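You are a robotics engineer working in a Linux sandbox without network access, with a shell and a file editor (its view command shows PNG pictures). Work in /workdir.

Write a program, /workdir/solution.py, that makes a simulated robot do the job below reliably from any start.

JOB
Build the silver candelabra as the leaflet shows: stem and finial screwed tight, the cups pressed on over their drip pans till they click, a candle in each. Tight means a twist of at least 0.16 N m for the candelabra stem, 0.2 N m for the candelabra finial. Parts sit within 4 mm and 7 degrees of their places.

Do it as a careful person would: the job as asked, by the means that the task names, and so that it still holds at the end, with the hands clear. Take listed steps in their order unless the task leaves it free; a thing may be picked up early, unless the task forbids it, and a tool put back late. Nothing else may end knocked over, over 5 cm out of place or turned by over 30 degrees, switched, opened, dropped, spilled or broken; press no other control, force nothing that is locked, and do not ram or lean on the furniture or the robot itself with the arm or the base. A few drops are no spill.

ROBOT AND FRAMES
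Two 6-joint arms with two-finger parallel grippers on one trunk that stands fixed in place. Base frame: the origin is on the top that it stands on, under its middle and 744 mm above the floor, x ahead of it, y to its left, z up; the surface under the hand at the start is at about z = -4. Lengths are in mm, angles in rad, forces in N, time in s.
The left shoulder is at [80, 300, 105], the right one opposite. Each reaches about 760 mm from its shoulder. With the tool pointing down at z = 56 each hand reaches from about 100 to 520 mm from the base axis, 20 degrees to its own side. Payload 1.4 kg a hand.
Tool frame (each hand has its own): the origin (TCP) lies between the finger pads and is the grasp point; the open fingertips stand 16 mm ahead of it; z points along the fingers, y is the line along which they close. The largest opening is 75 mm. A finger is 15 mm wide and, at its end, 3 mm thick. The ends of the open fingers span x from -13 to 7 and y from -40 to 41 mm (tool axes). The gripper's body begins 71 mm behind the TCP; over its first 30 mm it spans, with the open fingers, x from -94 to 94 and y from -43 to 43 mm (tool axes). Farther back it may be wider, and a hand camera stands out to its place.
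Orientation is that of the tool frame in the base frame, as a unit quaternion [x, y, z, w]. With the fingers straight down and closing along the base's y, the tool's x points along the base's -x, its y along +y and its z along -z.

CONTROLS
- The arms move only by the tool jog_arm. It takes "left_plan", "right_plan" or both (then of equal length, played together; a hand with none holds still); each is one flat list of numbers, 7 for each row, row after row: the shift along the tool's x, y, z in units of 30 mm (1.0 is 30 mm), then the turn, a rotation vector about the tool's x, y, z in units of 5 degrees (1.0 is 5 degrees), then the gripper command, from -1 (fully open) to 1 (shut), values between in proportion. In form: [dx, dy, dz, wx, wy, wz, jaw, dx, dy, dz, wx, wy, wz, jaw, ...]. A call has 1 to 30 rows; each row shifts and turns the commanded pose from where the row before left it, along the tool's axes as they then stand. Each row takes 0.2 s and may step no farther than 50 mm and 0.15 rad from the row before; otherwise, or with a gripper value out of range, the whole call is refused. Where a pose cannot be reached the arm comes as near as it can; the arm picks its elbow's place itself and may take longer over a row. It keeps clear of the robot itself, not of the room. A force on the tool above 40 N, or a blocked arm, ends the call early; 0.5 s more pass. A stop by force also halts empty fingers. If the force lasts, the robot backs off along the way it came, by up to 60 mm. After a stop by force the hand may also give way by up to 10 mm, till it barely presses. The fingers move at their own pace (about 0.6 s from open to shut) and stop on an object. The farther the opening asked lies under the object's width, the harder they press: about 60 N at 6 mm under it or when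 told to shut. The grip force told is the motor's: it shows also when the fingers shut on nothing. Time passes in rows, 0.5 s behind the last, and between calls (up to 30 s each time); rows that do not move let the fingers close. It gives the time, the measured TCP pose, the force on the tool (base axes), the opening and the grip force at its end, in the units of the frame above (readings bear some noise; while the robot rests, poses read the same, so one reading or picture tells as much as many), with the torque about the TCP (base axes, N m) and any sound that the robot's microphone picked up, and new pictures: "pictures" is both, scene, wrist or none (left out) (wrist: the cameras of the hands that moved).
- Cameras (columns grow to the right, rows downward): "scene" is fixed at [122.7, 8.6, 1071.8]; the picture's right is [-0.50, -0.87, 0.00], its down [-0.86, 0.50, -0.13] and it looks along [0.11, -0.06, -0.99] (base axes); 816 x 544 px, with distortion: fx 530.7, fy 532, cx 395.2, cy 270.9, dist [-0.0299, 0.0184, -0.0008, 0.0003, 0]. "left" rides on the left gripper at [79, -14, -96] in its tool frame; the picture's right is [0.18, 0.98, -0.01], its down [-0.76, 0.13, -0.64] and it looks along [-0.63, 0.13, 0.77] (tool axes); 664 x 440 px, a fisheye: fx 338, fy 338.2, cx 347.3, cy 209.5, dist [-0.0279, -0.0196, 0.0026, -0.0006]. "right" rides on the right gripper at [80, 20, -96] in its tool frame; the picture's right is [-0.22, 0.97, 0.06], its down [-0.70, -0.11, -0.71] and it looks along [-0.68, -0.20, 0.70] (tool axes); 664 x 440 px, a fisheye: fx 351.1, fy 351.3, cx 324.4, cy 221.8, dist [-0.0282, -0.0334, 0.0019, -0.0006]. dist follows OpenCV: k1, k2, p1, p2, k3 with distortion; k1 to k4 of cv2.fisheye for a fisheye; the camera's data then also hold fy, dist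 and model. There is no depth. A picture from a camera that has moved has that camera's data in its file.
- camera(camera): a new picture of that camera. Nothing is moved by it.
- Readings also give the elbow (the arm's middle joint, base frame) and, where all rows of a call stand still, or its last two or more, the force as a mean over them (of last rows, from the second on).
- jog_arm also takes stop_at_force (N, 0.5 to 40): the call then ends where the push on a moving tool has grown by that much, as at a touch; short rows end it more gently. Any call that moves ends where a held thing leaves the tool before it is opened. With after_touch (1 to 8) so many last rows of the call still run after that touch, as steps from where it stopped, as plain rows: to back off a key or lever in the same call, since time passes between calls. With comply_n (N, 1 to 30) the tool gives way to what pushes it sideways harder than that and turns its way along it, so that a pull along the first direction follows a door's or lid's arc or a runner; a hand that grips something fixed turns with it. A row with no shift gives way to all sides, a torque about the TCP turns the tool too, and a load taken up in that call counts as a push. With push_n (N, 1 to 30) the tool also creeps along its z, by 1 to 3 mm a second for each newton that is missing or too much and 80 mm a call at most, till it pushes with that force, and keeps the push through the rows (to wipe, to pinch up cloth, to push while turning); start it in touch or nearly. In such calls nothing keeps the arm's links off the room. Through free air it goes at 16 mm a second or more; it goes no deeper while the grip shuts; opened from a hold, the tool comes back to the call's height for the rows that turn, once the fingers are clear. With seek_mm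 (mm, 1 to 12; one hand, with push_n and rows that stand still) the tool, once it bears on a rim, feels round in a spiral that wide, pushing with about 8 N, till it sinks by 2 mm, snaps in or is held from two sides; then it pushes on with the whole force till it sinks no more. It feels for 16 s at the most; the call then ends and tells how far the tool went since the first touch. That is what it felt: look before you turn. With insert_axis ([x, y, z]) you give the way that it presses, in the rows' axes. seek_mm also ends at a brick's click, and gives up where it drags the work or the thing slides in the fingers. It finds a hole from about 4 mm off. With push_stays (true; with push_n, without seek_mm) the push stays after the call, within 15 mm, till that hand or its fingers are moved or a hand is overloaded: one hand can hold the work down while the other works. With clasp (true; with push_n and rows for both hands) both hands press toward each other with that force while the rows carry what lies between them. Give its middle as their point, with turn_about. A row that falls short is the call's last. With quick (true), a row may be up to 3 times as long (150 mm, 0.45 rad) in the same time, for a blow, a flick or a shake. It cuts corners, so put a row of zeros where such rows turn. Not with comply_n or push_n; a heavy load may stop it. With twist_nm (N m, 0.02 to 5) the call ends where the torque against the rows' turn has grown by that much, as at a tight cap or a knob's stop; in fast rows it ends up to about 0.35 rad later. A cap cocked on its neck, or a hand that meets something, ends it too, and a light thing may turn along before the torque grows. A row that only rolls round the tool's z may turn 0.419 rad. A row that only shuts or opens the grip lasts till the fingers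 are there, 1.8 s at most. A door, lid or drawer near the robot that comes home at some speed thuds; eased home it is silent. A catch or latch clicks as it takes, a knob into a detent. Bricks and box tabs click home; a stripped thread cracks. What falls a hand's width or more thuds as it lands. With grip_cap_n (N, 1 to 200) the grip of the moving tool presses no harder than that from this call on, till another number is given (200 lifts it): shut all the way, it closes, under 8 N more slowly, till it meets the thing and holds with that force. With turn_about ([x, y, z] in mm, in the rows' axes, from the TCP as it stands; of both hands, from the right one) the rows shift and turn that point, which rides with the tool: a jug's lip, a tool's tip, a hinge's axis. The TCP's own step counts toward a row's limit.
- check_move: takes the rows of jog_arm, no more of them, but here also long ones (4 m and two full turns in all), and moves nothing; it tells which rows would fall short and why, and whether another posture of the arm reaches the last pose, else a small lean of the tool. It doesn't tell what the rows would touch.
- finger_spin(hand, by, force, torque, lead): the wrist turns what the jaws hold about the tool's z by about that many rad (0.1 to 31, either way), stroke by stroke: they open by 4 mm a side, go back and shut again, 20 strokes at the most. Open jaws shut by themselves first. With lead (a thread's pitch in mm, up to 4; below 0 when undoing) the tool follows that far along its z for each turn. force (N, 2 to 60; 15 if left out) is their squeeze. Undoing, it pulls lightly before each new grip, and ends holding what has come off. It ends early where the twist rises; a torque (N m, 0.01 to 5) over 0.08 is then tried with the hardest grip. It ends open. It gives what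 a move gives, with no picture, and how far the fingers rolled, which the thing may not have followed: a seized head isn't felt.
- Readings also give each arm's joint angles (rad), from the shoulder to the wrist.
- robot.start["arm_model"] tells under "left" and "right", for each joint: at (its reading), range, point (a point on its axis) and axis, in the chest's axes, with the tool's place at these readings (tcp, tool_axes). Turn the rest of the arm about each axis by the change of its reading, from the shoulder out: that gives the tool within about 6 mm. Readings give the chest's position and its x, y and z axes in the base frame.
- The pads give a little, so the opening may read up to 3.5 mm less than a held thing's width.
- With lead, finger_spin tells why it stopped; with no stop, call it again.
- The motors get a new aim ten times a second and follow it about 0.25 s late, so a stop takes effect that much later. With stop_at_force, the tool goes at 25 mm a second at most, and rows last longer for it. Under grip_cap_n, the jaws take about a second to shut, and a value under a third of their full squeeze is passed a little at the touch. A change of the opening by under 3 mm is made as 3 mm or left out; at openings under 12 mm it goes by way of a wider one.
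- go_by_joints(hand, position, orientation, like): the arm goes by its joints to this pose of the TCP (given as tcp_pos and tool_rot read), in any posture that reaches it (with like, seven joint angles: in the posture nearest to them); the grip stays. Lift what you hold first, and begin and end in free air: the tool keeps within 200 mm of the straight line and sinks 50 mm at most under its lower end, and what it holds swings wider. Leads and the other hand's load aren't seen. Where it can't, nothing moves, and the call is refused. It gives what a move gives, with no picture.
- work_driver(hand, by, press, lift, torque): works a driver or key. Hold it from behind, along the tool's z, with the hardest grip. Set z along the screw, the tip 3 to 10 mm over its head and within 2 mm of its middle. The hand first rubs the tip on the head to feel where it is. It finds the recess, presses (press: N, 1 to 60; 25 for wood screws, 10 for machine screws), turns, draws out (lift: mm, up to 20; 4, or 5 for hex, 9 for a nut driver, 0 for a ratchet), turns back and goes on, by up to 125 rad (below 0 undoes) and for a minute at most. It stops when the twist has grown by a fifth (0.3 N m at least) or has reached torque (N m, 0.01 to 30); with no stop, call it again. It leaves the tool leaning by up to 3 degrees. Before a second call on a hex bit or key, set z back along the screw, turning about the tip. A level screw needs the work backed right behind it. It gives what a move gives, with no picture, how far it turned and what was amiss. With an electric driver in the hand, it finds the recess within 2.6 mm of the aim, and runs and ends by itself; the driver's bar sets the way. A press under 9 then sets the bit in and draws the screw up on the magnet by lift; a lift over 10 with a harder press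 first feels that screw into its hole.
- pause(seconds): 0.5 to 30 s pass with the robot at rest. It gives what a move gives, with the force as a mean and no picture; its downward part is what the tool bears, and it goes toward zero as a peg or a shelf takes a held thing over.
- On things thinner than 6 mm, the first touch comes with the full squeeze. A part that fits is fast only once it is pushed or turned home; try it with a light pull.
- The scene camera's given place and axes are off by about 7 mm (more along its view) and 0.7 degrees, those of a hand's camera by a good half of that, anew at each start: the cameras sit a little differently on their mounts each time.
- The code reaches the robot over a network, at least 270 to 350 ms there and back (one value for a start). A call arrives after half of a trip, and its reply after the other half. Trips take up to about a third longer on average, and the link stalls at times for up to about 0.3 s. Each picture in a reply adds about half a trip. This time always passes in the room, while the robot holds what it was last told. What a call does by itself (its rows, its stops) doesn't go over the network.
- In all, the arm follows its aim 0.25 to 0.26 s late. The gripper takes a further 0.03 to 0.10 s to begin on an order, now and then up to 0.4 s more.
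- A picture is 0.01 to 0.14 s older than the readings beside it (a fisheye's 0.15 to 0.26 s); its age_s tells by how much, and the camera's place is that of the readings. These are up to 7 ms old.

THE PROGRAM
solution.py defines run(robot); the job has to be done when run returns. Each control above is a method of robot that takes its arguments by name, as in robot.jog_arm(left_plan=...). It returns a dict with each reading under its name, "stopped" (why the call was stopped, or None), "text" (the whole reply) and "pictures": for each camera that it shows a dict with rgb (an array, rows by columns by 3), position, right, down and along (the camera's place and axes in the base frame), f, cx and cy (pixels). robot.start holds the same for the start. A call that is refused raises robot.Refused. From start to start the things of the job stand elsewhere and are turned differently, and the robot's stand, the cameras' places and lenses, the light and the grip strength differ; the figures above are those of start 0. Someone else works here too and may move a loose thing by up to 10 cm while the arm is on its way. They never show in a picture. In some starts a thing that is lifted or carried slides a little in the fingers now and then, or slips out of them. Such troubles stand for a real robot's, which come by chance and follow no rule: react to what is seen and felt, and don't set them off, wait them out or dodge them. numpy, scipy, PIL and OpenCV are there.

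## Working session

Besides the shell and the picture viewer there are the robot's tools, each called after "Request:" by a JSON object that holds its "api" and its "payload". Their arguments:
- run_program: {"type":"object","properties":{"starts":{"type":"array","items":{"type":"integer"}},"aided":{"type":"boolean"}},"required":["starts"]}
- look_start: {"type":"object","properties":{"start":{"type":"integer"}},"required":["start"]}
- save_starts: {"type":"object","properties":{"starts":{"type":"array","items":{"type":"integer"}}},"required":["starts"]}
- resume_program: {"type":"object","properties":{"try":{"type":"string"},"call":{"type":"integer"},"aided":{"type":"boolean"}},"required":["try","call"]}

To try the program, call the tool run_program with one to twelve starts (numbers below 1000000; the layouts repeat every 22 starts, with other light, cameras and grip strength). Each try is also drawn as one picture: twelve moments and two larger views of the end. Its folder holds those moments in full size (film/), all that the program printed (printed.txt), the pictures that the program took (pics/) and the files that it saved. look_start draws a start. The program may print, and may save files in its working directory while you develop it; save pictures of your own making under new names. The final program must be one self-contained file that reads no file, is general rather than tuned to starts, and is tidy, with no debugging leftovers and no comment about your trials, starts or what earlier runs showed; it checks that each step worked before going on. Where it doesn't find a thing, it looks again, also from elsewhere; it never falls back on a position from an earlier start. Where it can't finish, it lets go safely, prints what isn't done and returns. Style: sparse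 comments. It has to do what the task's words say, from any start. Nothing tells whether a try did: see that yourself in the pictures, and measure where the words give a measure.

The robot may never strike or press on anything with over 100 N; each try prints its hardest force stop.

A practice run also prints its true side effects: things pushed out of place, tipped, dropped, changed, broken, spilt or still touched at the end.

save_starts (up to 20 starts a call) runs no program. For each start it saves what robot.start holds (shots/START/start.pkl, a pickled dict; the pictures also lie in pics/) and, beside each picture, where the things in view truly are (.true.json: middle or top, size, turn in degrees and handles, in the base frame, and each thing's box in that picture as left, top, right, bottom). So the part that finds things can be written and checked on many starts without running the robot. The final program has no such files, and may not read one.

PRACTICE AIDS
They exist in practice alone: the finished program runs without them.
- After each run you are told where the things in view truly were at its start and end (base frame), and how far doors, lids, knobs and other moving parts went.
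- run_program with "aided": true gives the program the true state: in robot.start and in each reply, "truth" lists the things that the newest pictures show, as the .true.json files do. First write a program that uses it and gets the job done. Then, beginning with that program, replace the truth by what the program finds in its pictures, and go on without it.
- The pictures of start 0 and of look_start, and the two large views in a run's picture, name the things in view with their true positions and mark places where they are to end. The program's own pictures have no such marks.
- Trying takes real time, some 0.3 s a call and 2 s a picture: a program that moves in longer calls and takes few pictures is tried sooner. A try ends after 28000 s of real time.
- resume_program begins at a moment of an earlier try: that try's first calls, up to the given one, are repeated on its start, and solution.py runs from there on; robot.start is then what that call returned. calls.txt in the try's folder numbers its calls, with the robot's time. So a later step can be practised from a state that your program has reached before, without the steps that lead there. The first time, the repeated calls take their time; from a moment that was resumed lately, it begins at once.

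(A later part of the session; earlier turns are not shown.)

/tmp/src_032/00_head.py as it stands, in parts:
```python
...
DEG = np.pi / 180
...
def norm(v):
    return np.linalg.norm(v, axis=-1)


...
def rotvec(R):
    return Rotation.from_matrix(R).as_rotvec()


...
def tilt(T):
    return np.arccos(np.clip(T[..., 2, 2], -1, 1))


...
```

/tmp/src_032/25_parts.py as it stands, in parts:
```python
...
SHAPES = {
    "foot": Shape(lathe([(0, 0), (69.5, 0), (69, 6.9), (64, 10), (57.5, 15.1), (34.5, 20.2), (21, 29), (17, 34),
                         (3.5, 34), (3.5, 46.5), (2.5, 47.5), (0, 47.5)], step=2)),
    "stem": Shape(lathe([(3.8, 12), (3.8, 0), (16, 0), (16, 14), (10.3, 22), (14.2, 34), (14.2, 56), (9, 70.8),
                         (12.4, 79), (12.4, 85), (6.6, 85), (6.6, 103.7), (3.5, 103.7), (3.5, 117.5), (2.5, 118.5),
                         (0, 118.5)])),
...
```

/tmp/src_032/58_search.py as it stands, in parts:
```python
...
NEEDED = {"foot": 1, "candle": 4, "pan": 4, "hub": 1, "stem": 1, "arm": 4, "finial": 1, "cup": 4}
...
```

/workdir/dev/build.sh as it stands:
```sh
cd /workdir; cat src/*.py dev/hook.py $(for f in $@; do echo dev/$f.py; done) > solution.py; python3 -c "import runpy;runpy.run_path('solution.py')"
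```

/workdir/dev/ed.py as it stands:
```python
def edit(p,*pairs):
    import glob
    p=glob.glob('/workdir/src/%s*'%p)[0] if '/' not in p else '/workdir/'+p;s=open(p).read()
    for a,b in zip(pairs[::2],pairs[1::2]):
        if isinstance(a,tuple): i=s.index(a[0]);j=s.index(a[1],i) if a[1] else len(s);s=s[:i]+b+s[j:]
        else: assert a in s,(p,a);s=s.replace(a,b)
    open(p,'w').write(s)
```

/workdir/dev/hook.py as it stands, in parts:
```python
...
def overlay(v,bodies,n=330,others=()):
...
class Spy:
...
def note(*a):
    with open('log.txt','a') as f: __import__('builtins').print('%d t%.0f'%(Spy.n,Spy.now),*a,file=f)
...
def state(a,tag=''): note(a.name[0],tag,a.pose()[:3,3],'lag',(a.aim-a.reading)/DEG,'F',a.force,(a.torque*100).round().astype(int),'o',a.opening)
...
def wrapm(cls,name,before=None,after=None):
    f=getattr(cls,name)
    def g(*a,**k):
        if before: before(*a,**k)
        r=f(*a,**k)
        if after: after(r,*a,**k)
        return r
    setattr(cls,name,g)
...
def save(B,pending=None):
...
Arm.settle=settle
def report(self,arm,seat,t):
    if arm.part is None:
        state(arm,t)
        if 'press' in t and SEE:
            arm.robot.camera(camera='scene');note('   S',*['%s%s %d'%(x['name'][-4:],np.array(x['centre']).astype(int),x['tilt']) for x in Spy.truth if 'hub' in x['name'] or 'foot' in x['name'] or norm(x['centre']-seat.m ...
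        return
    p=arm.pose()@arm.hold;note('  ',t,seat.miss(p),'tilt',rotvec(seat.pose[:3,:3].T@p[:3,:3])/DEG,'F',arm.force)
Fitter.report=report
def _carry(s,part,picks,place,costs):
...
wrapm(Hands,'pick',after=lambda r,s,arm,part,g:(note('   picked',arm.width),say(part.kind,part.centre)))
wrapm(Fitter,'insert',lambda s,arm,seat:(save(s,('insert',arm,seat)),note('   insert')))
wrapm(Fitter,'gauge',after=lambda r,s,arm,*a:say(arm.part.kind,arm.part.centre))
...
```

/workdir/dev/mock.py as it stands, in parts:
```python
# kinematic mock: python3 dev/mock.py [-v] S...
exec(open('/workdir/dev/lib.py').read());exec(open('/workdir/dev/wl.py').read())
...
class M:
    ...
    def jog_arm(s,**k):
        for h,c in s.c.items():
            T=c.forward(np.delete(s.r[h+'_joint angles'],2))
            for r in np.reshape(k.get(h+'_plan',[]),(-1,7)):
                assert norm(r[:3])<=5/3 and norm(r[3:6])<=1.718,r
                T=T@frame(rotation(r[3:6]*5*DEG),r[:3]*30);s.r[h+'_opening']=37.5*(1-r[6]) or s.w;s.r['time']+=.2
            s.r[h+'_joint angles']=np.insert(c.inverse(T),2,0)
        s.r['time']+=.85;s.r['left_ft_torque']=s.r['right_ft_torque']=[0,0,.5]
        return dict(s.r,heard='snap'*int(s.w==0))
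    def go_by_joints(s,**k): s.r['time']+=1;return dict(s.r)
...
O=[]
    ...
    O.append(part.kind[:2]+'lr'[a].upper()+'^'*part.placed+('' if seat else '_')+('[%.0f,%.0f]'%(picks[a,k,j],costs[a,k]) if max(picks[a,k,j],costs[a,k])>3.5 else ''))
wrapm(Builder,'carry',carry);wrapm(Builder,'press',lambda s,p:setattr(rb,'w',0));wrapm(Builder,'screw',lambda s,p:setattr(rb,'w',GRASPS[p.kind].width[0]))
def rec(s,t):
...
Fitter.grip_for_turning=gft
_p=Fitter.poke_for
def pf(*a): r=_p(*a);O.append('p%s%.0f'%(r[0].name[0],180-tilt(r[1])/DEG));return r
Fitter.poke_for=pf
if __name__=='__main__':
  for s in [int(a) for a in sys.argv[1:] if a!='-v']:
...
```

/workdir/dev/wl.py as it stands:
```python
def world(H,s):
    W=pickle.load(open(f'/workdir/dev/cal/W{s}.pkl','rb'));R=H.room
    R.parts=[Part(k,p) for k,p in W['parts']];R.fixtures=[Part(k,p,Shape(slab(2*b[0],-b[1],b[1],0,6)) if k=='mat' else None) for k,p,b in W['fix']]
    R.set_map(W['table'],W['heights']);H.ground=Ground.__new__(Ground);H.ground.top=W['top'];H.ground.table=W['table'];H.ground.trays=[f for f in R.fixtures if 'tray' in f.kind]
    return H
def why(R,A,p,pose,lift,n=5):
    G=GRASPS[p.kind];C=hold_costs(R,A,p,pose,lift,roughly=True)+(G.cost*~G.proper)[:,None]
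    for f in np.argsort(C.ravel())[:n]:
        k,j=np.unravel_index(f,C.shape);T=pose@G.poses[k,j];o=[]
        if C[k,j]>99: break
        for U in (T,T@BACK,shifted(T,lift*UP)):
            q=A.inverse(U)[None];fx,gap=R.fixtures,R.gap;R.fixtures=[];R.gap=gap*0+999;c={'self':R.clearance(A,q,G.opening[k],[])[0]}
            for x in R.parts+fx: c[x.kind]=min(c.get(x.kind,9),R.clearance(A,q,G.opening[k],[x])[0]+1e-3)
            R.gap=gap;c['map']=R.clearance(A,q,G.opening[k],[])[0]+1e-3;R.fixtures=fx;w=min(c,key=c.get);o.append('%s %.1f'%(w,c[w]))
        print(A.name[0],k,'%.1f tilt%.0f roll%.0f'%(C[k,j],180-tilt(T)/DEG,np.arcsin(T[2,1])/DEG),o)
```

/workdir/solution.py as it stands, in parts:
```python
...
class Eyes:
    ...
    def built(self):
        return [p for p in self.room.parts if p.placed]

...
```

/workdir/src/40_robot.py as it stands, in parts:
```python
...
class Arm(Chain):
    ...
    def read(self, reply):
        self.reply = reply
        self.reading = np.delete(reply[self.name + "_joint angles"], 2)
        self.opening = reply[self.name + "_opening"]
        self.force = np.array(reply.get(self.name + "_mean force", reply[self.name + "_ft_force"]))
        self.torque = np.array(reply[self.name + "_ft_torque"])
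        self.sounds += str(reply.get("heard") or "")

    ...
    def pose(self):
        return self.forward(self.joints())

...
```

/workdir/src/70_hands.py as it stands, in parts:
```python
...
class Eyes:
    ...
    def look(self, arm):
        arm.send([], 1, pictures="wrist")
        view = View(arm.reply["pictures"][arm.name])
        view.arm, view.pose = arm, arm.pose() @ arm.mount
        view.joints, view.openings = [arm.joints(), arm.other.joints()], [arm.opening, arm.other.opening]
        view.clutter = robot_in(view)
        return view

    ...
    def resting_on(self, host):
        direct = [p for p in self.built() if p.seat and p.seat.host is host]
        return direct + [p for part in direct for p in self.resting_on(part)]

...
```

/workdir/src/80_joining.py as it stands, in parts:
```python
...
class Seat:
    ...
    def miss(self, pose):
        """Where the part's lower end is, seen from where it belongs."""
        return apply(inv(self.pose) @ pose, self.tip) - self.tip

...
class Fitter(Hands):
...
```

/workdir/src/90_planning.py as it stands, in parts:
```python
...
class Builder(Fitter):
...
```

```bash
cd /workdir && export OMP_NUM_THREADS=1 && cat > /tmp/e2.py <<'EOF'
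exec(open('/workdir/dev/ed.py').read())
edit('dev/hook.py',
"lambda s,arm,seat:(save(s,('insert',arm,seat)),note('   insert'))","lambda s,*a:(save(s,('insert',*a)),note('   insert'))",
("def report(self,arm,seat,t):","Fitter.report=report"),
'''def report(self,arm,seat,t):
    if arm.part is None: state(arm,t)
    else: p=arm.pose()@arm.hold;note('  ',t,seat.miss(p),'tilt',rotvec(seat.pose[:3,:3].T@p[:3,:3])/DEG,'F',arm.force,*(['o',arm.opening] if 'press' in t else []))
    if 'press' in t and SEE:
        v=self.look(arm);cv2.imwrite('f%04d_press.jpg'%v.n,overlay(v,[(SHAPES['cup'],seat.pose),(SHAPES['pan'],seat.pose)]))
        note('   S',*['%s%s %d'%(x['name'][-4:],np.array(x['centre']),x['tilt']) for x in Spy.truth if 'hub' in x['name'] or norm(x['centre']-seat.mouth)<60])
''')
edit('dev/mock.py',
"wrapm(Builder,'press',lambda s,p:setattr(rb,'w',0));","",
"heard='snap'*int(s.w==0)","heard=''",
("_p=Fitter.poke_for","if __name__"),'''_p=Fitter.press
def pf(s,a,seat): _p(s,a,seat);O.append('p%.0f'%(180-tilt(a.pose())/DEG));return True
Fitter.press=pf
''')
EOF
python3 /tmp/e2.py; cat dev/ed.py; tail -22 dev/mock.py | head -12; sh dev/build.sh xr; (python3 dev/mock.py 2 > /tmp/m2.txt 2>&1 &  python3 dev/mock.py 0 > /tmp/m0.txt 2>&1; wait); tail -5 /tmp/m0.txt /tmp/m2.txt
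```

```text
def edit(p,*pairs):
    import glob
    p=glob.glob('/workdir/src/%s*'%p)[0] if '/' not in p else '/workdir/'+p;s=open(p).read()
    for a,b in zip(pairs[::2],pairs[1::2]):
        if isinstance(a,tuple): i=s.index(a[0]);j=s.index(a[1],i) if a[1] else len(s);s=s[:i]+b+s[j:]
        else: assert a in s,(p,a);s=s.replace(a,b)
    open(p,'w').write(s)
_w=Fitter.watch
def watch(*a):
    h=_w(*a)
    if not h: O.append('nohelper')
    return h
Fitter.watch=watch
_g=Fitter.grip_for_turning
def gft(*a): r=_g(*a);O.append('%s%.0f'%(r[0].name[0],np.ptp(r[2])/DEG));return r
Fitter.grip_for_turning=gft
_p=Fitter.press
def pf(s,a,seat): _p(s,a,seat);O.append('p%.0f'%(180-tilt(a.pose())/DEG));return True
Fitter.press=pftail: option used in invalid context -- 5
```

```bash
cd /workdir && cat /tmp/m0.txt /tmp/m2.txt | cut -c1-600
```

```text
0 cpu135 t1179 stL r155 huR arL_ fiR_[4,0] fiR l125 arR arL^ arL arL arL_ arR paR paL paR paR cuR p61 cuR p73 cuL p80 cuR p90 caR caR caR caL
2 cpu161 t1256 stR r170 huR fiL r135 arL arR^ arL arL_ arR arL^ arL_ arR paR paR paR paR cuR p42 cuR p53 cuR_ cuR p53 cuR_ cuR p51 caR caR caR caR
```

```bash
cd /workdir && cat > dev/xr.py <<'EOF'
RESUME='027_start2/s0986.pkl';SEE=1
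STOP=lambda k,B:Spy.fails>=4 or Spy.now>4200 or sum(p.kind=='cup' and (p.fast or p.presses>1) for p in B.built())>=3
EOF
grep -n "^[0-9]* t[0-9]* #" runs/031_start2/log.txt | head -12 | cut -c1-150; tail -5 runs/031_start2/solution.py 2>/dev/null; ls runs/031_start2 | head -5; sh dev/build.sh xr
```

```text
1:986 t0 # recover
22:1125 t2596 # carry pan [281. -47.   4.] r 64 0.9 0.0 table [217. -17.  -1.] lean 0
29:1141 t2639 # carry arm [530. 192.  14.] l 121 0.7 0.1 table [ 81. -83.   7.] lean 113
36:1160 t2683 # carry arm [122. -94.   8.] r 850 2.1 12.8 seat [ 324. -116.  140.] lean 84
74:1195 t2769 # seated arm [ 0.1 -0.4  0.4] 1.7 False
75:1195 t2769 # carry pan [217. -20.   5.] l 18 2.2 1.3 seat [270. -61. 162.] lean 26
113:1231 t2845 # seated pan [0.2 0.4 0.1] 0.3 False
114:1231 t2845 # carry cup [ 210. -468.   21.] r 4 0.2 0.3 seat [407. -64. 164.] lean 40
148:1268 t2940 # seated cup [0.2 0.2 0.8] 1.1 False
177:1301 t2994 # seated cup [-1.3  0.3  1.3] 0.7 True
178:1301 t2994 # carry cup [ 287. -400.   21.] r 8 1.6 0.6 seat [ 407. -198.  164.] lean 57
211:1332 t3070 # seated cup [0.7 0.1 1.9] 1.0 False
RESUME='027_start2/s0986.pkl';SEE=1
STOP=lambda k,B:Spy.fails>=4 or Spy.now>4500
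_b=Builder.build
def build(s): s.recover(Failed());_b(s)
Builder.build=build
a350a7e67.npz
a4a272acc.npz
a52d77a27.npz
a7400c895.npz
a7af6589f.npz
```

```bash
cd /workdir && cat > dev/xr.py <<'EOF'
RESUME='027_start2/s0986.pkl';SEE=1
STOP=lambda k,B:Spy.fails>=4 or Spy.now>4200 or sum(p.kind=='cup' and (p.fast or p.presses>1) for p in B.built())>=3
_b=Builder.build
def build(s):
    a=min((p for p in s.built() if p.kind=='arm'),key=lambda p:norm(p.pose[:3,3]-[324,-116,140]))
    gone=[a,*s.resting_on(a)];s.room.parts=[p for p in s.room.parts if p not in gone]
    NEEDED.update(arm=3,pan=3);_b(s)
Builder.build=build
EOF
sh dev/build.sh xr; grep -n "NEEDED\|^PLAIN\|^RESTS" src/58_search.py | head; sed -n 1,60p src/25_parts.py
```

```text
5:NEEDED = {"foot": 1, "candle": 4, "pan": 4, "hub": 1, "stem": 1, "arm": 4, "finial": 1, "cup": 4}
6:PLAIN = {"foot": 0.26, "candle": 0.42, "pan": 0.3, "hub": 0.18, "stem": 0.17, "arm": 0.2, "finial": 0.17, "cup": 0.18}
7:RESTS = {"foot": [0], "candle": [0, 90], "pan": [0, 180], "hub": [0], "stem": [0, 94], "arm": [0, 80, 100, -80, -100],
162:                    sure = [p for p in known + found if p.kind in NEEDED] + [p for merit, p in tried if merit > 1.25]
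169:                    if merit > 0.7 and not overlap(part, [p for p in known + found if p.kind in NEEDED]):


def hub_outline():
    quarter = np.vstack([[[28, -7.4], [28, 7.4]], arc(14.2, 31.4, 58.6, 4)])
    turns = [about(2, k * np.pi / 2)[:2, :2].T for k in range(4)]
    holes = [square(3.9, SOCKET_RADIUS)[::-1] @ t for t in turns]
    return [np.vstack([quarter @ t for t in turns]), arc(7, 345, 0, 24), *holes]


def pegs(xs, y, top):
    return [lathe([(0, 8), (3.5, 8), (3.5, top), (0, top)], x, y, 4) for x in xs]


SOCKET_RADIUS, ARM_SPAN = 20.5, 75.0
SHAPES = {
    "foot": Shape(lathe([(0, 0), (69.5, 0), (69, 6.9), (64, 10), (57.5, 15.1), (34.5, 20.2), (21, 29), (17, 34),
                         (3.5, 34), (3.5, 46.5), (2.5, 47.5), (0, 47.5)], step=2)),
    "stem": Shape(lathe([(3.8, 12), (3.8, 0), (16, 0), (16, 14), (10.3, 22), (14.2, 34), (14.2, 56), (9, 70.8),
                         (12.4, 79), (12.4, 85), (6.6, 85), (6.6, 103.7), (3.5, 103.7), (3.5, 117.5), (2.5, 118.5),
                         (0, 118.5)])),
    "hub": Shape(prism(hub_outline(), 0, 22)),
    "finial": Shape(lathe([(3.8, 12), (3.8, 0), (11.1, 0), (11.1, 13.7), (7.3, 20), (13.2, 33), (13.2, 45.7),
                           (4.2, 56.2), (5.3, 62.4), (0, 68.5)])),
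    "arm": Shape(prism([square(3.5)], -19.8, 1), prism([square(5.7)], 0, 6.1),
                 tube([(0, 4), (3, 16.6), (11, 22.8), (22, 20.8), (30.6, 9.2), (42.2, -5), (55.8, -9.1),
                       (68.4, -4.1), (ARM_SPAN, 5.6), (ARM_SPAN, 15)], 3.6),
                 lathe([(0, 12.7), (3.6, 12.7), (10.9, 20.4), (10.9, 23.5), (3.6, 23.5), (3.6, 38.7), (3, 39.7),
                        (0, 39.7)], ARM_SPAN)),
    "pan": Shape(lathe([(4.2, 2.3), (4.2, 0), (10, 0), (26, 5.3), (26, 11.4), (24.7, 11.4), (24.7, 5.7), (10, 2.3),
                        (4.2, 2.3), (4.2, 2.2)])),
    "cup": Shape(lathe([(0, 0), (9.4, 0), (9.3, 3.6), (8.1, 6.6), (8.4, 11), (13.5, 17.2), (13.5, 35.1), (14.1, 38),
                        (11.4, 38), (10.5, 36), (10.5, 20), (0, 20)])),
    "candle": Shape(lathe([(0, 0), (10, 0), (10, 82), (2.5, 94), (0.8, 94), (0.8, 102), (0, 102)])),
    "pan tray": Shape(slab(324, -114, 114, 0, 8), slab(274, -93, -59, 8, 26), *pegs((-120, -40, 40, 120), 0, 16)),
    "arm tray": Shape(slab(324, -114, 114, 0, 8), slab(260, 30, 39, 8, 18), slab(260, 79, 99, 8, 28),
                      *pegs((-112, 112), -70, 16)),
    "plate": Shape(slab(84, -114, 114, 0, 22)),
    "mast": Shape(lathe([(0, 0), (57, 0), (57, 20), (30, 40), (30, 500), (0, 500)], step=8)),
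}
```

Request:
{"api": "resume_program", "payload": {"try": "027_start2", "call": 986, "aided": true}}

```text
start 2: the program ran to its end; ended at 2618 s after 154 calls; force stops 0; side effects: none; picture: runs/033_start2/film.png
truly, at the start (base frame, mm): candelabra foot middle [341.0, -127.0, 20.0], turned -135.0 degrees; candelabra hub middle [148.0, 60.0, 8.0], turned -74.0 degrees; candelabra arm middle [277.0, 154.0, 14.0], turned 143.0 degrees; drip pan middle [234.0, -304.0, 18.0], turned -83.0 degrees; red candle middle [252.0, -455.0, 52.0], turned 89.0 degrees; candelabra arm middle [533.0, 193.0, 10.0], turned 96.0 degrees; drip pan middle [313.0, -295.0, 18.0], turned -10.0 degrees; red candle middle [332.0, -446.0, 52.0], turned 67.0 degrees; candelabra arm middle [352.0, 106.0, 14.0], turned -141.0 degrees; drip pan middle [393.0, -285.0, 18.0], turned -83.0 degrees; red candle middle [411.0, -436.0, 52.0], turned 5.0 degrees; candelabra arm middle [474.0, 171.0, 14.0], turned -80.0 degrees; drip pan middle [472.0, -275.0, 18.0], turned -71.0 degrees; red candle middle [490.0, -426.0, 52.0], turned 94.0 degrees; candelabra stem middle [174.0, -152.0, 11.0], turned -159.0 degrees; candelabra finial middle [414.0, 155.0, 18.0], turned -174.0 degrees
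truly, at the end (base frame, mm): candelabra foot middle [340.0, -128.0, 20.0], turned -139.0 degrees; candelabra hub middle [340.0, -129.0, 127.0], turned -137.0 degrees; candelabra arm middle [385.0, -87.0, 147.0], turned 43.0 degrees; drip pan middle [410.0, -62.0, 165.0], turned -113.0 degrees; red candle middle [252.0, -455.0, 52.0], turned 89.0 degrees; drip pan middle [269.0, -194.0, 165.0], turned 4.0 degrees; red candle middle [332.0, -445.0, 52.0], turned 67.0 degrees; candelabra arm middle [381.0, -173.0, 147.0], turned -47.0 degrees; drip pan middle [406.0, -200.0, 165.0], turned -70.0 degrees; red candle middle [411.0, -436.0, 52.0], turned 5.0 degrees; candelabra arm middle [295.0, -170.0, 147.0], turned -137.0 degrees; drip pan middle [282.0, -45.0, 2.0], turned 68.0 degrees; red candle middle [490.0, -426.0, 52.0], turned 94.0 degrees; candelabra stem middle [340.0, -128.0, 91.0], turned 166.0 degrees; candelabra finial middle [340.0, -128.0, 172.0], turned -122.0 degrees; candle cup middle [269.0, -196.0, 181.0], turned 125.0 degrees
```

```bash
cd /workdir && grep -v "match\|   T " runs/033_start2/log.txt | cut -c1-190 | head -150
```

```text
986 t0 # carry cup [ 210. -468.   21.] r 4 0.2 0.4 seat [ 403. -202.  164.] lean 40
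993 t2302    take_hold r cup 0.28 [ 0.7 -2.9  0.2] [ 1.1 -1.2  3.5]
997 t2310    hold r cup 0.40 [ 2.5  1.3 -1.3] [-0.9  6.3  1.7]
997 t2310    picked 25.2
997 t2310    insert
1004 t2329    hold rl cup 0.36 [-1.7 -0.8  2.7] [ 0.4 -5.5 -0.7]
1007 t2335    hold rl cup 0.34 [ 0.3 -0.1 -0.4] [ 0.2 -0.  -0. ]
1010 t2341    start [-3.  -0.6 16. ] tilt [-0.2 -7.4 -0. ] F [ 0.5 -0.1  0.5]
1011 t2343    landed [-2.5 -1.  11.4] tilt [-0.1 -6.7 -0. ] F [0.6 0.3 3.4]
1012 t2345    slid [-2.7  0.2 11. ] tilt [ 0.2 -6.3  0.6] F [-4.4  0.5  0.4]
1013 t2346    slid [1.7 0.4 9.7] tilt [-0.2 -6.5  0.3] F [-3.6  0.  -0.5]
1014 t2349    upright [ 2.2 -2.8  1.1] tilt [-1.   0.2 -0.4] F [-2.1 -0.3 -1. ]
1015 t2350    sink 0 [ 2.5 -3.5  0.9] tilt [-0.1 -0.  -0.1] F [2.2 0.4 3.6]
1017 t2353    hold rl cup 0.33 [-1.   0.   1.2] [0.2 0.  0.1]
1017 t2353    seen [ 0.2 -1.2  2.5] tilt [-0.2 -0.1 -0.3] F [2.5 0.6 4.2]
1020 t2364    press 8 [ 0.7 -2.5  0.2] tilt [ 0.  -0.3 -0.2] F [2.7 0.3 9.2] o 24.8
1021 t2365    S  hub[ 340. -129.  127.] 0  arm[ 382. -173.  146.] 4  pan[ 406. -200.  162.] 4
1022 t2367    press 12 [ 1.2 -2.9 -3.2] tilt [-0.8  0.4 -0.2] F [-0.8  0.5 13.4] o 24.8
1023 t2368    S  hub[ 340. -129.  127.] 0  arm[ 382. -174.  145.] 5  pan[ 407. -201.  161.] 5
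1024 t2372 !! {'heard': 'snap'}
1024 t2372    press 16 [ 0.7 -3.8 -4.3] tilt [-0.2  1.6 -0.7] F [ 3.3 -1.1 16.6] o 24.8
1025 t2373    S  hub[ 340. -129.  127.] 0  arm[ 382. -174.  145.] 4  pan[ 406. -201.  162.] 4
1031 t2383    check_seat r cup 0.31 [ 0.6 -0.2 -0.2] [0.1 2.2 1.7]
1031 t2383 # seated cup [0. 0. 0.] 0.0 True
1031 t2383 # carry cup [ 287. -400.   21.] r 6 2.5 0.7 seat [407. -64. 164.] lean 53
1034 t2398    take_hold r cup 0.34 [-3.9 -0.8 -0.3] [2.9 1.4 5.6]
1039 t2408    hold r cup 0.34 [ 1.2  2.2 -1.5] [-1.   0.5  1. ]
1039 t2408    picked 24.8
1039 t2408    insert
1046 t2425    hold rl cup 0.32 [-1.6 -1.2  2.6] [-0.5 -0.7  0.2]
1050 t2433    hold rl cup 0.38 [ 0.1 -0.3 -0.3] [-0.3  1.   0.3]
1055 t2442    start [ 0.3 -2.4 17.9] tilt [7.2 1.1 0.2] F [ 0.6  0.7 -0.1]
1056 t2444    landed [-0.7 -0.4  9.8] tilt [7.4 0.3 0.2] F [2.  2.2 3.3]
1057 t2446    upright [-0.6 -0.4  0.8] tilt [0.7 0.3 0.1] F [2.7 1.3 1.9]
1058 t2448    sink 0 [0.6 1.1 0. ] tilt [ 0.2 -0.4  0.2] F [2.2 1.2 3.1]
1060 t2450    hold rl cup 0.32 [ 1.2  0.2 -2.4] [ 0.4 -3.1  0.6]
1060 t2450    seen [ 0.3 -1.   0.7] tilt [ 0.4 -3.6  1. ] F [2.2 1.  3.4]
1063 t2459    press 8 [ 0.1 -1.8 -4. ] tilt [ 0.2  0.2 -0.2] F [0.8 0.8 8.8] o 24.8
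1064 t2460    S  hub[ 340. -128.  127.] 0  arm[385. -86. 145.] 5  pan[412. -61. 162.] 5
1065 t2462    press 12 [-0.6 -1.3 -6.3] tilt [ 0.4  0.9 -0.4] F [ 0.4 -0.5 14. ] o 24.8
1066 t2464    S  hub[ 340. -128.  127.] 0  arm[385. -86. 145.] 5  pan[412. -60. 161.] 5
1067 t2467 !! {'heard': 'snap'}
1067 t2467    press 16 [-1.7 -1.2 -7.5] tilt [ 0.4  1.  -0.1] F [ 2.5  1.2 16.4] o 24.8
1068 t2468    S  hub[ 340. -128.  127.] 0  arm[385. -86. 145.] 5  pan[411. -60. 161.] 5
1074 t2478    check_seat r cup 0.38 [ 1.  -0.  -0.5] [-4.1  4.  -2. ]
1074 t2478 # seated cup [0. 0. 0.] 0.0 True
1074 t2478 # carry cup [ 218. -367.   20.] r 79 0.5 0.0 table [243.  -4.   9.] lean 81
1077 t2487    take_hold r cup 0.32 [-4.4  5.6  4.5] [-0.2  1.3 -2.9]
1082 t2496    hold r cup 0.40 [-1.4  1.9 -2. ] [-0.7  0.8  0. ]
1082 t2496    picked 24.8
1085 t2505    hold r cup 0.33 [-2.7 -0.9  3.6] [ 1.6 -0.3 -0.3]
1091 t2515    put_down r cup 0.22 [ 1.8  0.8 -0.1] [-1.1  0.4 -1.8]
1091 t2515 # carry cup [230. -13.  13.] l 6 0.2 0.7 seat [ 269. -198.  164.] lean 53
1097 t2536    take_hold l cup 0.34 [-0.6 -0.7  1.3] [0.4 0.5 1.2]
1102 t2546    hold l cup 0.36 [ 1.6 -0.5 -2.6] [-1.1 -5.2  0.7]
1102 t2546    picked 24.8
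1102 t2546    insert
1108 t2558    hold lr cup 0.39 [-1.5  0.8  3.7] [ 0.5  4.8 -0.4]
1113 t2568    hold lr cup 0.31 [ 0.3 -0.  -0.6] [-0.2 -0.5 -0.2]
1118 t2577    start [-3.1  0.5 16.4] tilt [-0.1 -8.6 -1.1] F [-0.3  0.3 -0.5]
1119 t2579    landed [-1.6  0.7 12.9] tilt [ 0.2 -7.4  0.3] F [ 1.6 -3.   2.2]
1120 t2581    slid [-1.3  0.1 12.2] tilt [-0.5 -7.   0.6] F [-1.4  4.1 -0.9]
1121 t2583    slid [ 1.1 -0.4 11.8] tilt [-0.4 -7.   0.5] F [ 0.8 -0.3  1.7]
1122 t2584    slid [2.2 0.4 5.1] tilt [-1.  -6.6  0.6] F [-1.8  3.7 -1.3]
1123 t2586    upright [ 2.1 -0.8  0.3] tilt [-0.3 -0.1  0.4] F [-1.7  2.5 -1.1]
1124 t2588    sink 0 [2.7 0.  0.2] tilt [ 0.3  0.  -0. ] F [ 1.1 -2.2  3.9]
1126 t2591    hold lr cup 0.32 [-0.4  0.2  0.8] [ 0.   1.7 -0.1]
1126 t2591    seen [0.6 0.1 1.2] tilt [-1.2  0.8 -0.1] F [ 1.3 -2.   3.4]
1129 t2598    press 8 [ 0.5 -1.  -1.7] tilt [-0.3  0.2  0.2] F [ 1.7 -2.   9. ] o 24.8
1130 t2599    S  hub[ 340. -129.  127.] 0  pan[ 268. -195.  162.] 4  arm[ 294. -170.  145.] 4
1131 t2601    press 12 [ 0.7 -2.6 -4.3] tilt [-0.6  0.1  0.1] F [-0.2 -2.3 13.3] o 24.8
1132 t2602    S  hub[ 340. -129.  127.] 0  pan[ 267. -195.  162.] 5  arm[ 294. -171.  145.] 5
1133 t2606 !! {'heard': 'snap'}
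1133 t2606    press 16 [ 0.8 -2.9 -7.6] tilt [-0.3  1.6 -0.8] F [ 0.4 -3.3 16.3] o 24.8
1134 t2607    S  hub[ 340. -129.  127.] 0  pan[ 267. -194.  162.] 4  arm[ 294. -170.  145.] 4
1140 t2618    check_seat l cup 0.36 [-1. -1.  0.] [3.5 0.4 0.7]
1140 t2618 # seated cup [-0. -0.  0.] 0.0 True
1140 t2618 # end real 3137 busy 599 cpu 46 mem 211
```

```bash
cd /workdir; cat src/26_grasps.py; sed -n 60,120p src/25_parts.py; cat src/58_search.py
```

```text
WEIGHT = {"foot": 20, "stem": 3.6, "hub": 1.3, "finial": 1.6, "arm": 0.8, "pan": 0.4, "cup": 0.7, "candle": 0.25}
BALANCE = {"stem": (0, 0, 45), "finial": (0, 0, 31), "arm": (42, 0, 10)}


class Part:
    seat, fast, merit, examined, moves, presses = None, False, 0.0, False, 0, 0

    def __init__(self, kind, pose, shape=None):
        self.kind, self.shape, self.weight = kind, shape or SHAPES[kind], WEIGHT.get(kind)
        self.pose, self.balance = pose, np.array(BALANCE.get(kind, self.shape.centre), float)
        self.placed = kind == "foot"

    @property
    def pose(self):
        return self.body[1]

    @pose.setter
    def pose(self, pose):
        self.body, self.centre, skin = (self.shape, pose), apply(pose, self.shape.centre), apply(pose, self.shape.sparse)
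        self.top, self.breadth = skin[:, 2].max() + 3, norm((skin - self.centre)[:, :2]).max() + 3


# ---------------------------------------------------------------- ways to take hold

def across(lean, sink=None):
    """The tool gripping a rod that runs up the z axis, leaning so many degrees from straight above.

    The fingertips pass the rod's middle by sink mm."""
    R = about(1, lean * DEG) @ FLIP
    if sink is None:
        return frame(R) @ frame(p=(1, 0, -7))
    corner = R @ np.array([[7.5, 0, 16], [-6, 0, 16]]).T
    side = np.sign(lean)
    return frame(R, (-side * (sink + (side * corner[0]).min()), 0, -(R @ [0, 0, 16 - sink])[2]))


class Grasps:
    """Tool poses in the part's frame, by kind of hold and by the part's symmetry.

    Makeshift holds serve only to get a part out of a tight spot."""

    def __init__(self, holds, makeshift, turns, force=200, spare=9):
        poses, self.width, self.cost = (np.array(a) for a in zip(*holds, *makeshift))
        self.poses = frame(about(2, np.arange(turns) * 2 * np.pi / turns)) @ poses[:, None]
        self.proper, self.force = np.arange(len(poses)) < len(holds), force
        self.opening = np.minimum(self.width + 2 * np.where(self.proper, spare, 5), 75)


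def round_holds(height, width, leans, sink=None):
    return [(shifted(across(s * lean, sink if lean > 48 else None), height * UP), width, (lean / 60) ** 2)
            for lean in leans for s in (-1, 1)]


def pinches(*spots, sinks=(3.5, 7)):
    """Holds by the fingertips from all round. A spot is a middle, the turn of the closing line, a width and a cost."""
    return [(frame(R @ about(1, spin * DEG), middle) @ frame(p=(0, 0, sink - 16)), width, cost + 3 / sink)
            for middle, R, width, cost in spots for spin in range(0, 360, 9) for sink in sinks]


def waists(*spots):
    return pinches(*[(height * UP, np.eye(3), width, cost) for height, width, cost in spots])


def arm_holds():
    holds = []
    for x, z, slope, cost in ((30, 9.9, -52, 0), (37, 1.3, -51, 0.1), (49, -7, -17, 0.4), (62, -6.6, 22, 0.8)):
        station = frame(about(1, (90 - slope) * DEG), (x, 0, z))
        for roll, lean, sink in itertools.product((0, 45, 78, 90, 102, 135), (60, 75, 90, 105, 120), (3.5, 5.5)):
            for half, s in itertools.product((0, 180), (-1, 1)):
                pose = station @ frame(about(2, (roll + half) * DEG)) @ across(s * lean, sink)
                holds.append((pose, 7.2, cost + 0.4 * (5.5 - sink) + 0.3 * abs(lean - 90) / 30))
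    return holds


def arm_pinches():
    stations = ((0, -11, 0), (14, 22.3, 100), (34, 5, 141), (49, -7, 107), (62, -6.6, 68), (ARM_SPAN, 9, 0), (ARM_SPAN, 33, 0))
    return pinches(*[((x, 0, z), about(1, slope * DEG) @ about(2, s * roll * DEG), 7.2, 1) for x, z, slope in stations
                     for roll in (10, 40, 65, 90, 115, 140, 170) for s in (-1, 1)], sinks=(3,))


def pan_holds():
    return [(pose, width, cost + fee) for height, fee in ((8.5, 0), (12.5, 1.5))
            for pose, width, cost in round_holds(height, 52, (5, 12, 19, 26, 33, 40))]


def end_to_end(length):
    return [(frame(about(0, s * np.pi / 2), length / 2 * UP) @ frame(p=-7 * UP), length, 2) for s in (-1, 1)]


LEANS = (20, 30, 40, 53, 57, 61, 66, 72, 80, 90)
GRASPS = {
    "stem": Grasps(round_holds(45, 28.4, LEANS, 11), waists((40, 28.4, 0.2), (50, 28.4, 0.2), (59, 28.4, 2), (72, 24, 3), (20, 29, 3)), 24),
    "hub": Grasps(round_holds(13, 55.6, (5, 15, 25, 35, 45)),
                  waists((14, 55.6, 0)) + pinches(((21, 0, 13), np.eye(3), 14.8, 1)), 4),
    "finial": Grasps(round_holds(40, 26, LEANS, 10), waists((39, 26, 0), (7, 22, 1.5)), 24),
    "arm": Grasps(arm_holds(), arm_pinches(), 1, spare=6),
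    "pan": Grasps(pan_holds(), waists((8.5, 52, 0)), 24, force=25, spare=7),
    "cup": Grasps(round_holds(29, 27, LEANS, 10), waists((26, 27, 0)) + end_to_end(38), 24),
    "candle": Grasps(round_holds(62, 20, LEANS, 7), waists((30, 20, 0.3), (55, 20, 0), (76, 20, 0.3)), 24, force=15),
}


# ---------------------------------------------------------------- finding the parts

NEEDED = {"foot": 1, "candle": 4, "pan": 4, "hub": 1, "stem": 1, "arm": 4, "finial": 1, "cup": 4}
PLAIN = {"foot": 0.26, "candle": 0.42, "pan": 0.3, "hub": 0.18, "stem": 0.17, "arm": 0.2, "finial": 0.17, "cup": 0.18}
RESTS = {"foot": [0], "candle": [0, 90], "pan": [0, 180], "hub": [0], "stem": [0, 94], "arm": [0, 80, 100, -80, -100],
         "finial": [0, 87], "cup": [0, 77, 97, 180]}
LEVELS = np.array([8, 15, 23, 34, 60])
PIXEL, TILE, SLIDE = 1.25, 44, 26
SHIFTS = np.stack(np.meshgrid(*[np.arange(-22, 23, 2)] * 2, np.arange(-3, 19, 3), indexing="ij"), -1)


@functools.cache
def resting(kind):
    """The poses in which a part can rest over the origin, and the map cells that its bulk covers in each."""
    shape, poses = SHAPES[kind], []
    for angle in RESTS[kind]:
        count = 9 if kind == "hub" else int(shape.radius) if angle % 180 or kind == "arm" else 1
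        R = about(2, np.arange(count) * 2 * np.pi / (36 if kind == "hub" else count)) @ about(0, angle * DEG)
        poses += list(frame(R, -(R @ shape.centre) * [1, 1, 0] - (shape.skin @ R[0, 2]).min() * UP))
    bulk = shape.sparse[np.linspace(0, len(shape.sparse) - 1, 40).astype(int)]
    return np.array(poses), np.round(apply(np.array(poses), bulk * (1 if kind == "arm" else [0.7, 0.7, 1]))[..., :2] / STEP).astype(int)


@functools.lru_cache(3000)
def outline(kind, direction):
    shape = SHAPES[kind]
    P, T, w = shape.edges(shape.centre + 350 * unit(direction), 2)
    some = np.linspace(0, len(P) - 1, min(len(P), 90)).astype(int)
    return np.float32([P[some], P[some] + T[some]]), np.float32(w[some] / w[some].sum())


class Glimpse:
    """A view's edges around a point, sorted by direction, so that outlines can be slid over them."""

    def __init__(self, view, centre):
        self.eye, self.centre, self.half = view.eye, centre, 68 + SLIDE
        z = unit(centre - view.eye)
        x = unit(np.cross(view.pose[:3, 1], z))
        self.axes, steps = np.array([x, np.cross(z, x), z]), np.arange(-self.half, self.half + 1)[:, None] * PIXEL
        uv, flat = view.project(centre + steps * x + steps[:, None] * self.axes[1]), copy.copy(view)
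        flat.rgb, flat.valid, flat.edges = sample(view.rgb, uv), sample(view.usable(), uv), None
        energy, a, b, _ = np.moveaxis(flat.tensor(), -1, 0)
        layers = []
        for angle in np.arange(8) * np.pi / 8:
            aligned = a * np.float32(np.cos(2 * angle)) + b * np.float32(np.sin(2 * angle))
            g, step = (np.maximum(energy + aligned, 0) / 2) ** 0.75, np.round([np.sin(angle), np.cos(angle)]).astype(int)
            peak = (g >= np.roll(g, step, (0, 1))) & (g >= np.roll(g, -step, (0, 1)))
            layer = cv2.dilate(peak * np.clip(aligned / (energy + 1e-9), 0, 1) ** 3 * g / (g + 0.7), None)
            layers.append(blur(layer, 0.8) - 0.7 * blur(layer, 5))
        self.windows = np.lib.stride_tricks.sliding_window_view(np.array(layers), (2 * SLIDE + 1,) * 2, (1, 2))
        self.shifts = np.clip(self.pixels(centre + SHIFTS).round().astype(int) + SLIDE, 0, 2 * SLIDE) @ [1, 2 * SLIDE + 1]

    def pixels(self, P):
        X = (P - self.eye) @ self.axes.T
        return X[..., :2] / X[..., 2:] * (norm(self.centre - self.eye) / PIXEL)

    def support(self, kind, pose):
        """How well the part's outline meets edges, for each of the shifts."""
        ends, w = outline(kind, tuple(np.round(-7 * self.axes[2] @ pose[:3, :3])))
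        at, ahead = self.pixels(apply(pose, ends))
        direction = (np.round(heading(ahead - at) * 8 / np.pi).astype(int) + 4) % 8
        u, v = np.clip(at.round().astype(int) + self.half - SLIDE, 0, 2 * (self.half - SLIDE)).T
        return (w @ self.windows[direction, v, u].reshape(len(w), -1))[self.shifts]


def guesses(views, table, maps, tiles, kinds):
    """For each kind, likely poses with their support, best first."""
    found, reach = {kind: [] for kind in kinds}, len(SHIFTS) // 2
    windows = np.lib.stride_tricks.sliding_window_view(np.pad(maps, [(60, 60), (60, 60), (0, 0)]), SHIFTS.shape[:2], (0, 1))
    for cell in tiles:
        origin, glimpses = np.r_[from_map(cell), table], None
        for kind in kinds:
            (poses, bulk), best = resting(kind), []
            rows, cols = np.moveaxis(bulk + cell + 60 - reach, -1, 0)
            cover = windows[rows, cols, int(kind == "candle")].mean(1)
            tops = cover.max((1, 2))
            for k in np.argsort(-tops)[:min(60, (tops > 0.75).sum())]:
                glimpses = glimpses or [Glimpse(v, origin + 20 * UP) for v in best_views(views, origin + 15 * UP, 4)]
                pose = shifted(poses[k], origin)
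                score = sum((g.support(kind, pose) for g in glimpses), 0 * SHIFTS[..., 0]) / (len(glimpses) + 1)
                score += 0.5 * np.minimum(cover[k, ..., None] - 0.9, 0)
                best.append((score.max(), shifted(pose, SHIFTS.reshape(-1, 3)[score.argmax()])))
            found[kind] += sorted(best, key=lambda b: -b[0])[:2]
    return {kind: sorted(found[kind], key=lambda b: -b[0]) for kind in kinds}


def peaks(image, least, count):
    """Map cells whose tiles cover the highest parts of the image."""
    image, cells, half = image.copy(), [], TILE // STEP // 2
    while len(cells) < count and image.max() > least:
        cells.append(np.array(np.unravel_index(image.argmax(), image.shape)))
        i, j = np.maximum(cells[-1], half)
        image[i - half:i + half + 1, j - half:j + half + 1] = 0
    return cells


def gaps(part, other):
    return other.shape.distance(apply(inv(other.pose) @ part.pose, part.shape.sparse))


def overlap(part, others):
    """Whether the part would lie within one of the others."""
    return any(np.clip(2 - gaps(a, b), 0, 6).mean() > 0.4 for p in others for a, b in ((part, p), (p, part))
               if norm(p.centre - part.centre) < p.shape.radius + part.shape.radius)


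class Chart:
    """Views of the table, and what they agree on at each height over it."""

    def __init__(self, ground, views, bodies=()):
        self.ground, self.views, self.bodies = ground, [], bodies
        self.sums = np.zeros((len(LEVELS), *ground.top.shape, 4), np.float32)
        for view in views:
            self.add(view)

    def add(self, view):
        self.views.append(view)
        things = self.ground.things(view, self.bodies)
        for total, z in zip(self.sums, LEVELS):
            flat, w = flatten(view, things, self.ground.table + z)
            total += flat * w[..., None]

    def maps(self):
        best = 0
        for total in self.sums:
            best = np.maximum(best, total[..., :3] / (total[..., 3:] - total[..., 1:2] * np.float32([0.8, 0, 0.8]) + 0.05))
        return best

    def merit(self, part, others):
        """Fits the part to the views; from about 1 on it is plainly there."""
        near = [v.around(part.centre, part.shape.radius + 35) for v in best_views(self.views, part.centre, 5)]
        others = [p for p in others if gaps(part, p).min() < 60 or p.placed]
        bodies = [p.body for p in others]
        part.pose, score = fit(near, *part.body, freedom(3, 7), bodies, stages=(2.0, 1.2, 0.9, 0.8), thin=2)
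        P = apply(part.pose, part.shape.sparse)
        seen = sum(np.mean(sample(v.valid, v.project(P[None]))[0] & ~concealed(P, v.eye, bodies)) for v in near)
        gap = np.min([P[:, 2] - self.ground.table] + [gaps(part, p) for p in others])
        racked = part.kind in ("candle", "arm", "pan") and tilt(part.pose) < 0.3
        misfit = max(gap - 5, 0 if racked else -3 - gap, 0)
        return score / PLAIN[part.kind] * min(1, seen / 2.2) ** 0.5 - 0.08 * misfit

    def glints(self, known, doubt):
        """Where silver may lie that is not known yet."""
        taken = footprint([p for p in known if p not in self.ground.trays + self.ground.mats], 10)
        return blur(np.minimum(self.maps()[..., 2], 0.8) * ~taken, 3) - doubt

    def search(self, wanted, known, doubt, count=80):
        """Finds up to so many parts of each kind, large ones first. Also returns the near misses."""
        found, unsure, maps = [], [], self.maps()
        there = np.clip((np.dstack([maps[..., ::2].max(-1), maps[..., 1]]) - 0.14) / 0.22, 0, 1)
        for kinds in (["foot"], ["candle"], ["pan", "hub", "stem", "arm", "finial", "cup"]):
            promise = (blur(there[..., 0], 16) - 0.5 * blur(there[..., 0], 45) - doubt - footprint(known, 50) if kinds == ["foot"] else
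                       blur(maps[..., 1], 2) - doubt if kinds == ["candle"] else self.glints(known + found, doubt))
            tiles = peaks(promise, 0.14, count if len(kinds) > 1 else 25)
            for kind, options in guesses(self.views, self.ground.table, there, tiles, [k for k in kinds if wanted.get(k)]).items():
                tried = []
                for k, part in enumerate(Part(kind, pose) for _, pose in options):
                    if any(norm(apply(part.pose - pose, part.shape.box)).max() < 5 for _, pose in options[:k]):
                        continue
                    sure = [p for p in known + found if p.kind in NEEDED] + [p for merit, p in tried if merit > 1.25]
                    if len(tried) < 3 * wanted[kind] + 4 and not overlap(part, sure):
                        cell = map_cell(part.centre)
                        dull = max(0.6 - maps[cell][2], 0) * (kind in ("stem", "finial", "cup"))
                        tried.append((self.merit(part, known + found) - doubt[cell] / 2 - dull, part))
                for merit, part in sorted(tried, key=lambda t: -t[0]):
                    part.merit = merit
                    if merit > 0.7 and not overlap(part, [p for p in known + found if p.kind in NEEDED]):
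                        enough = sum(p.kind == kind for p in found) == wanted[kind]
                        (found if merit > 1 and not enough else unsure).append(part)
        return found, unsure
```

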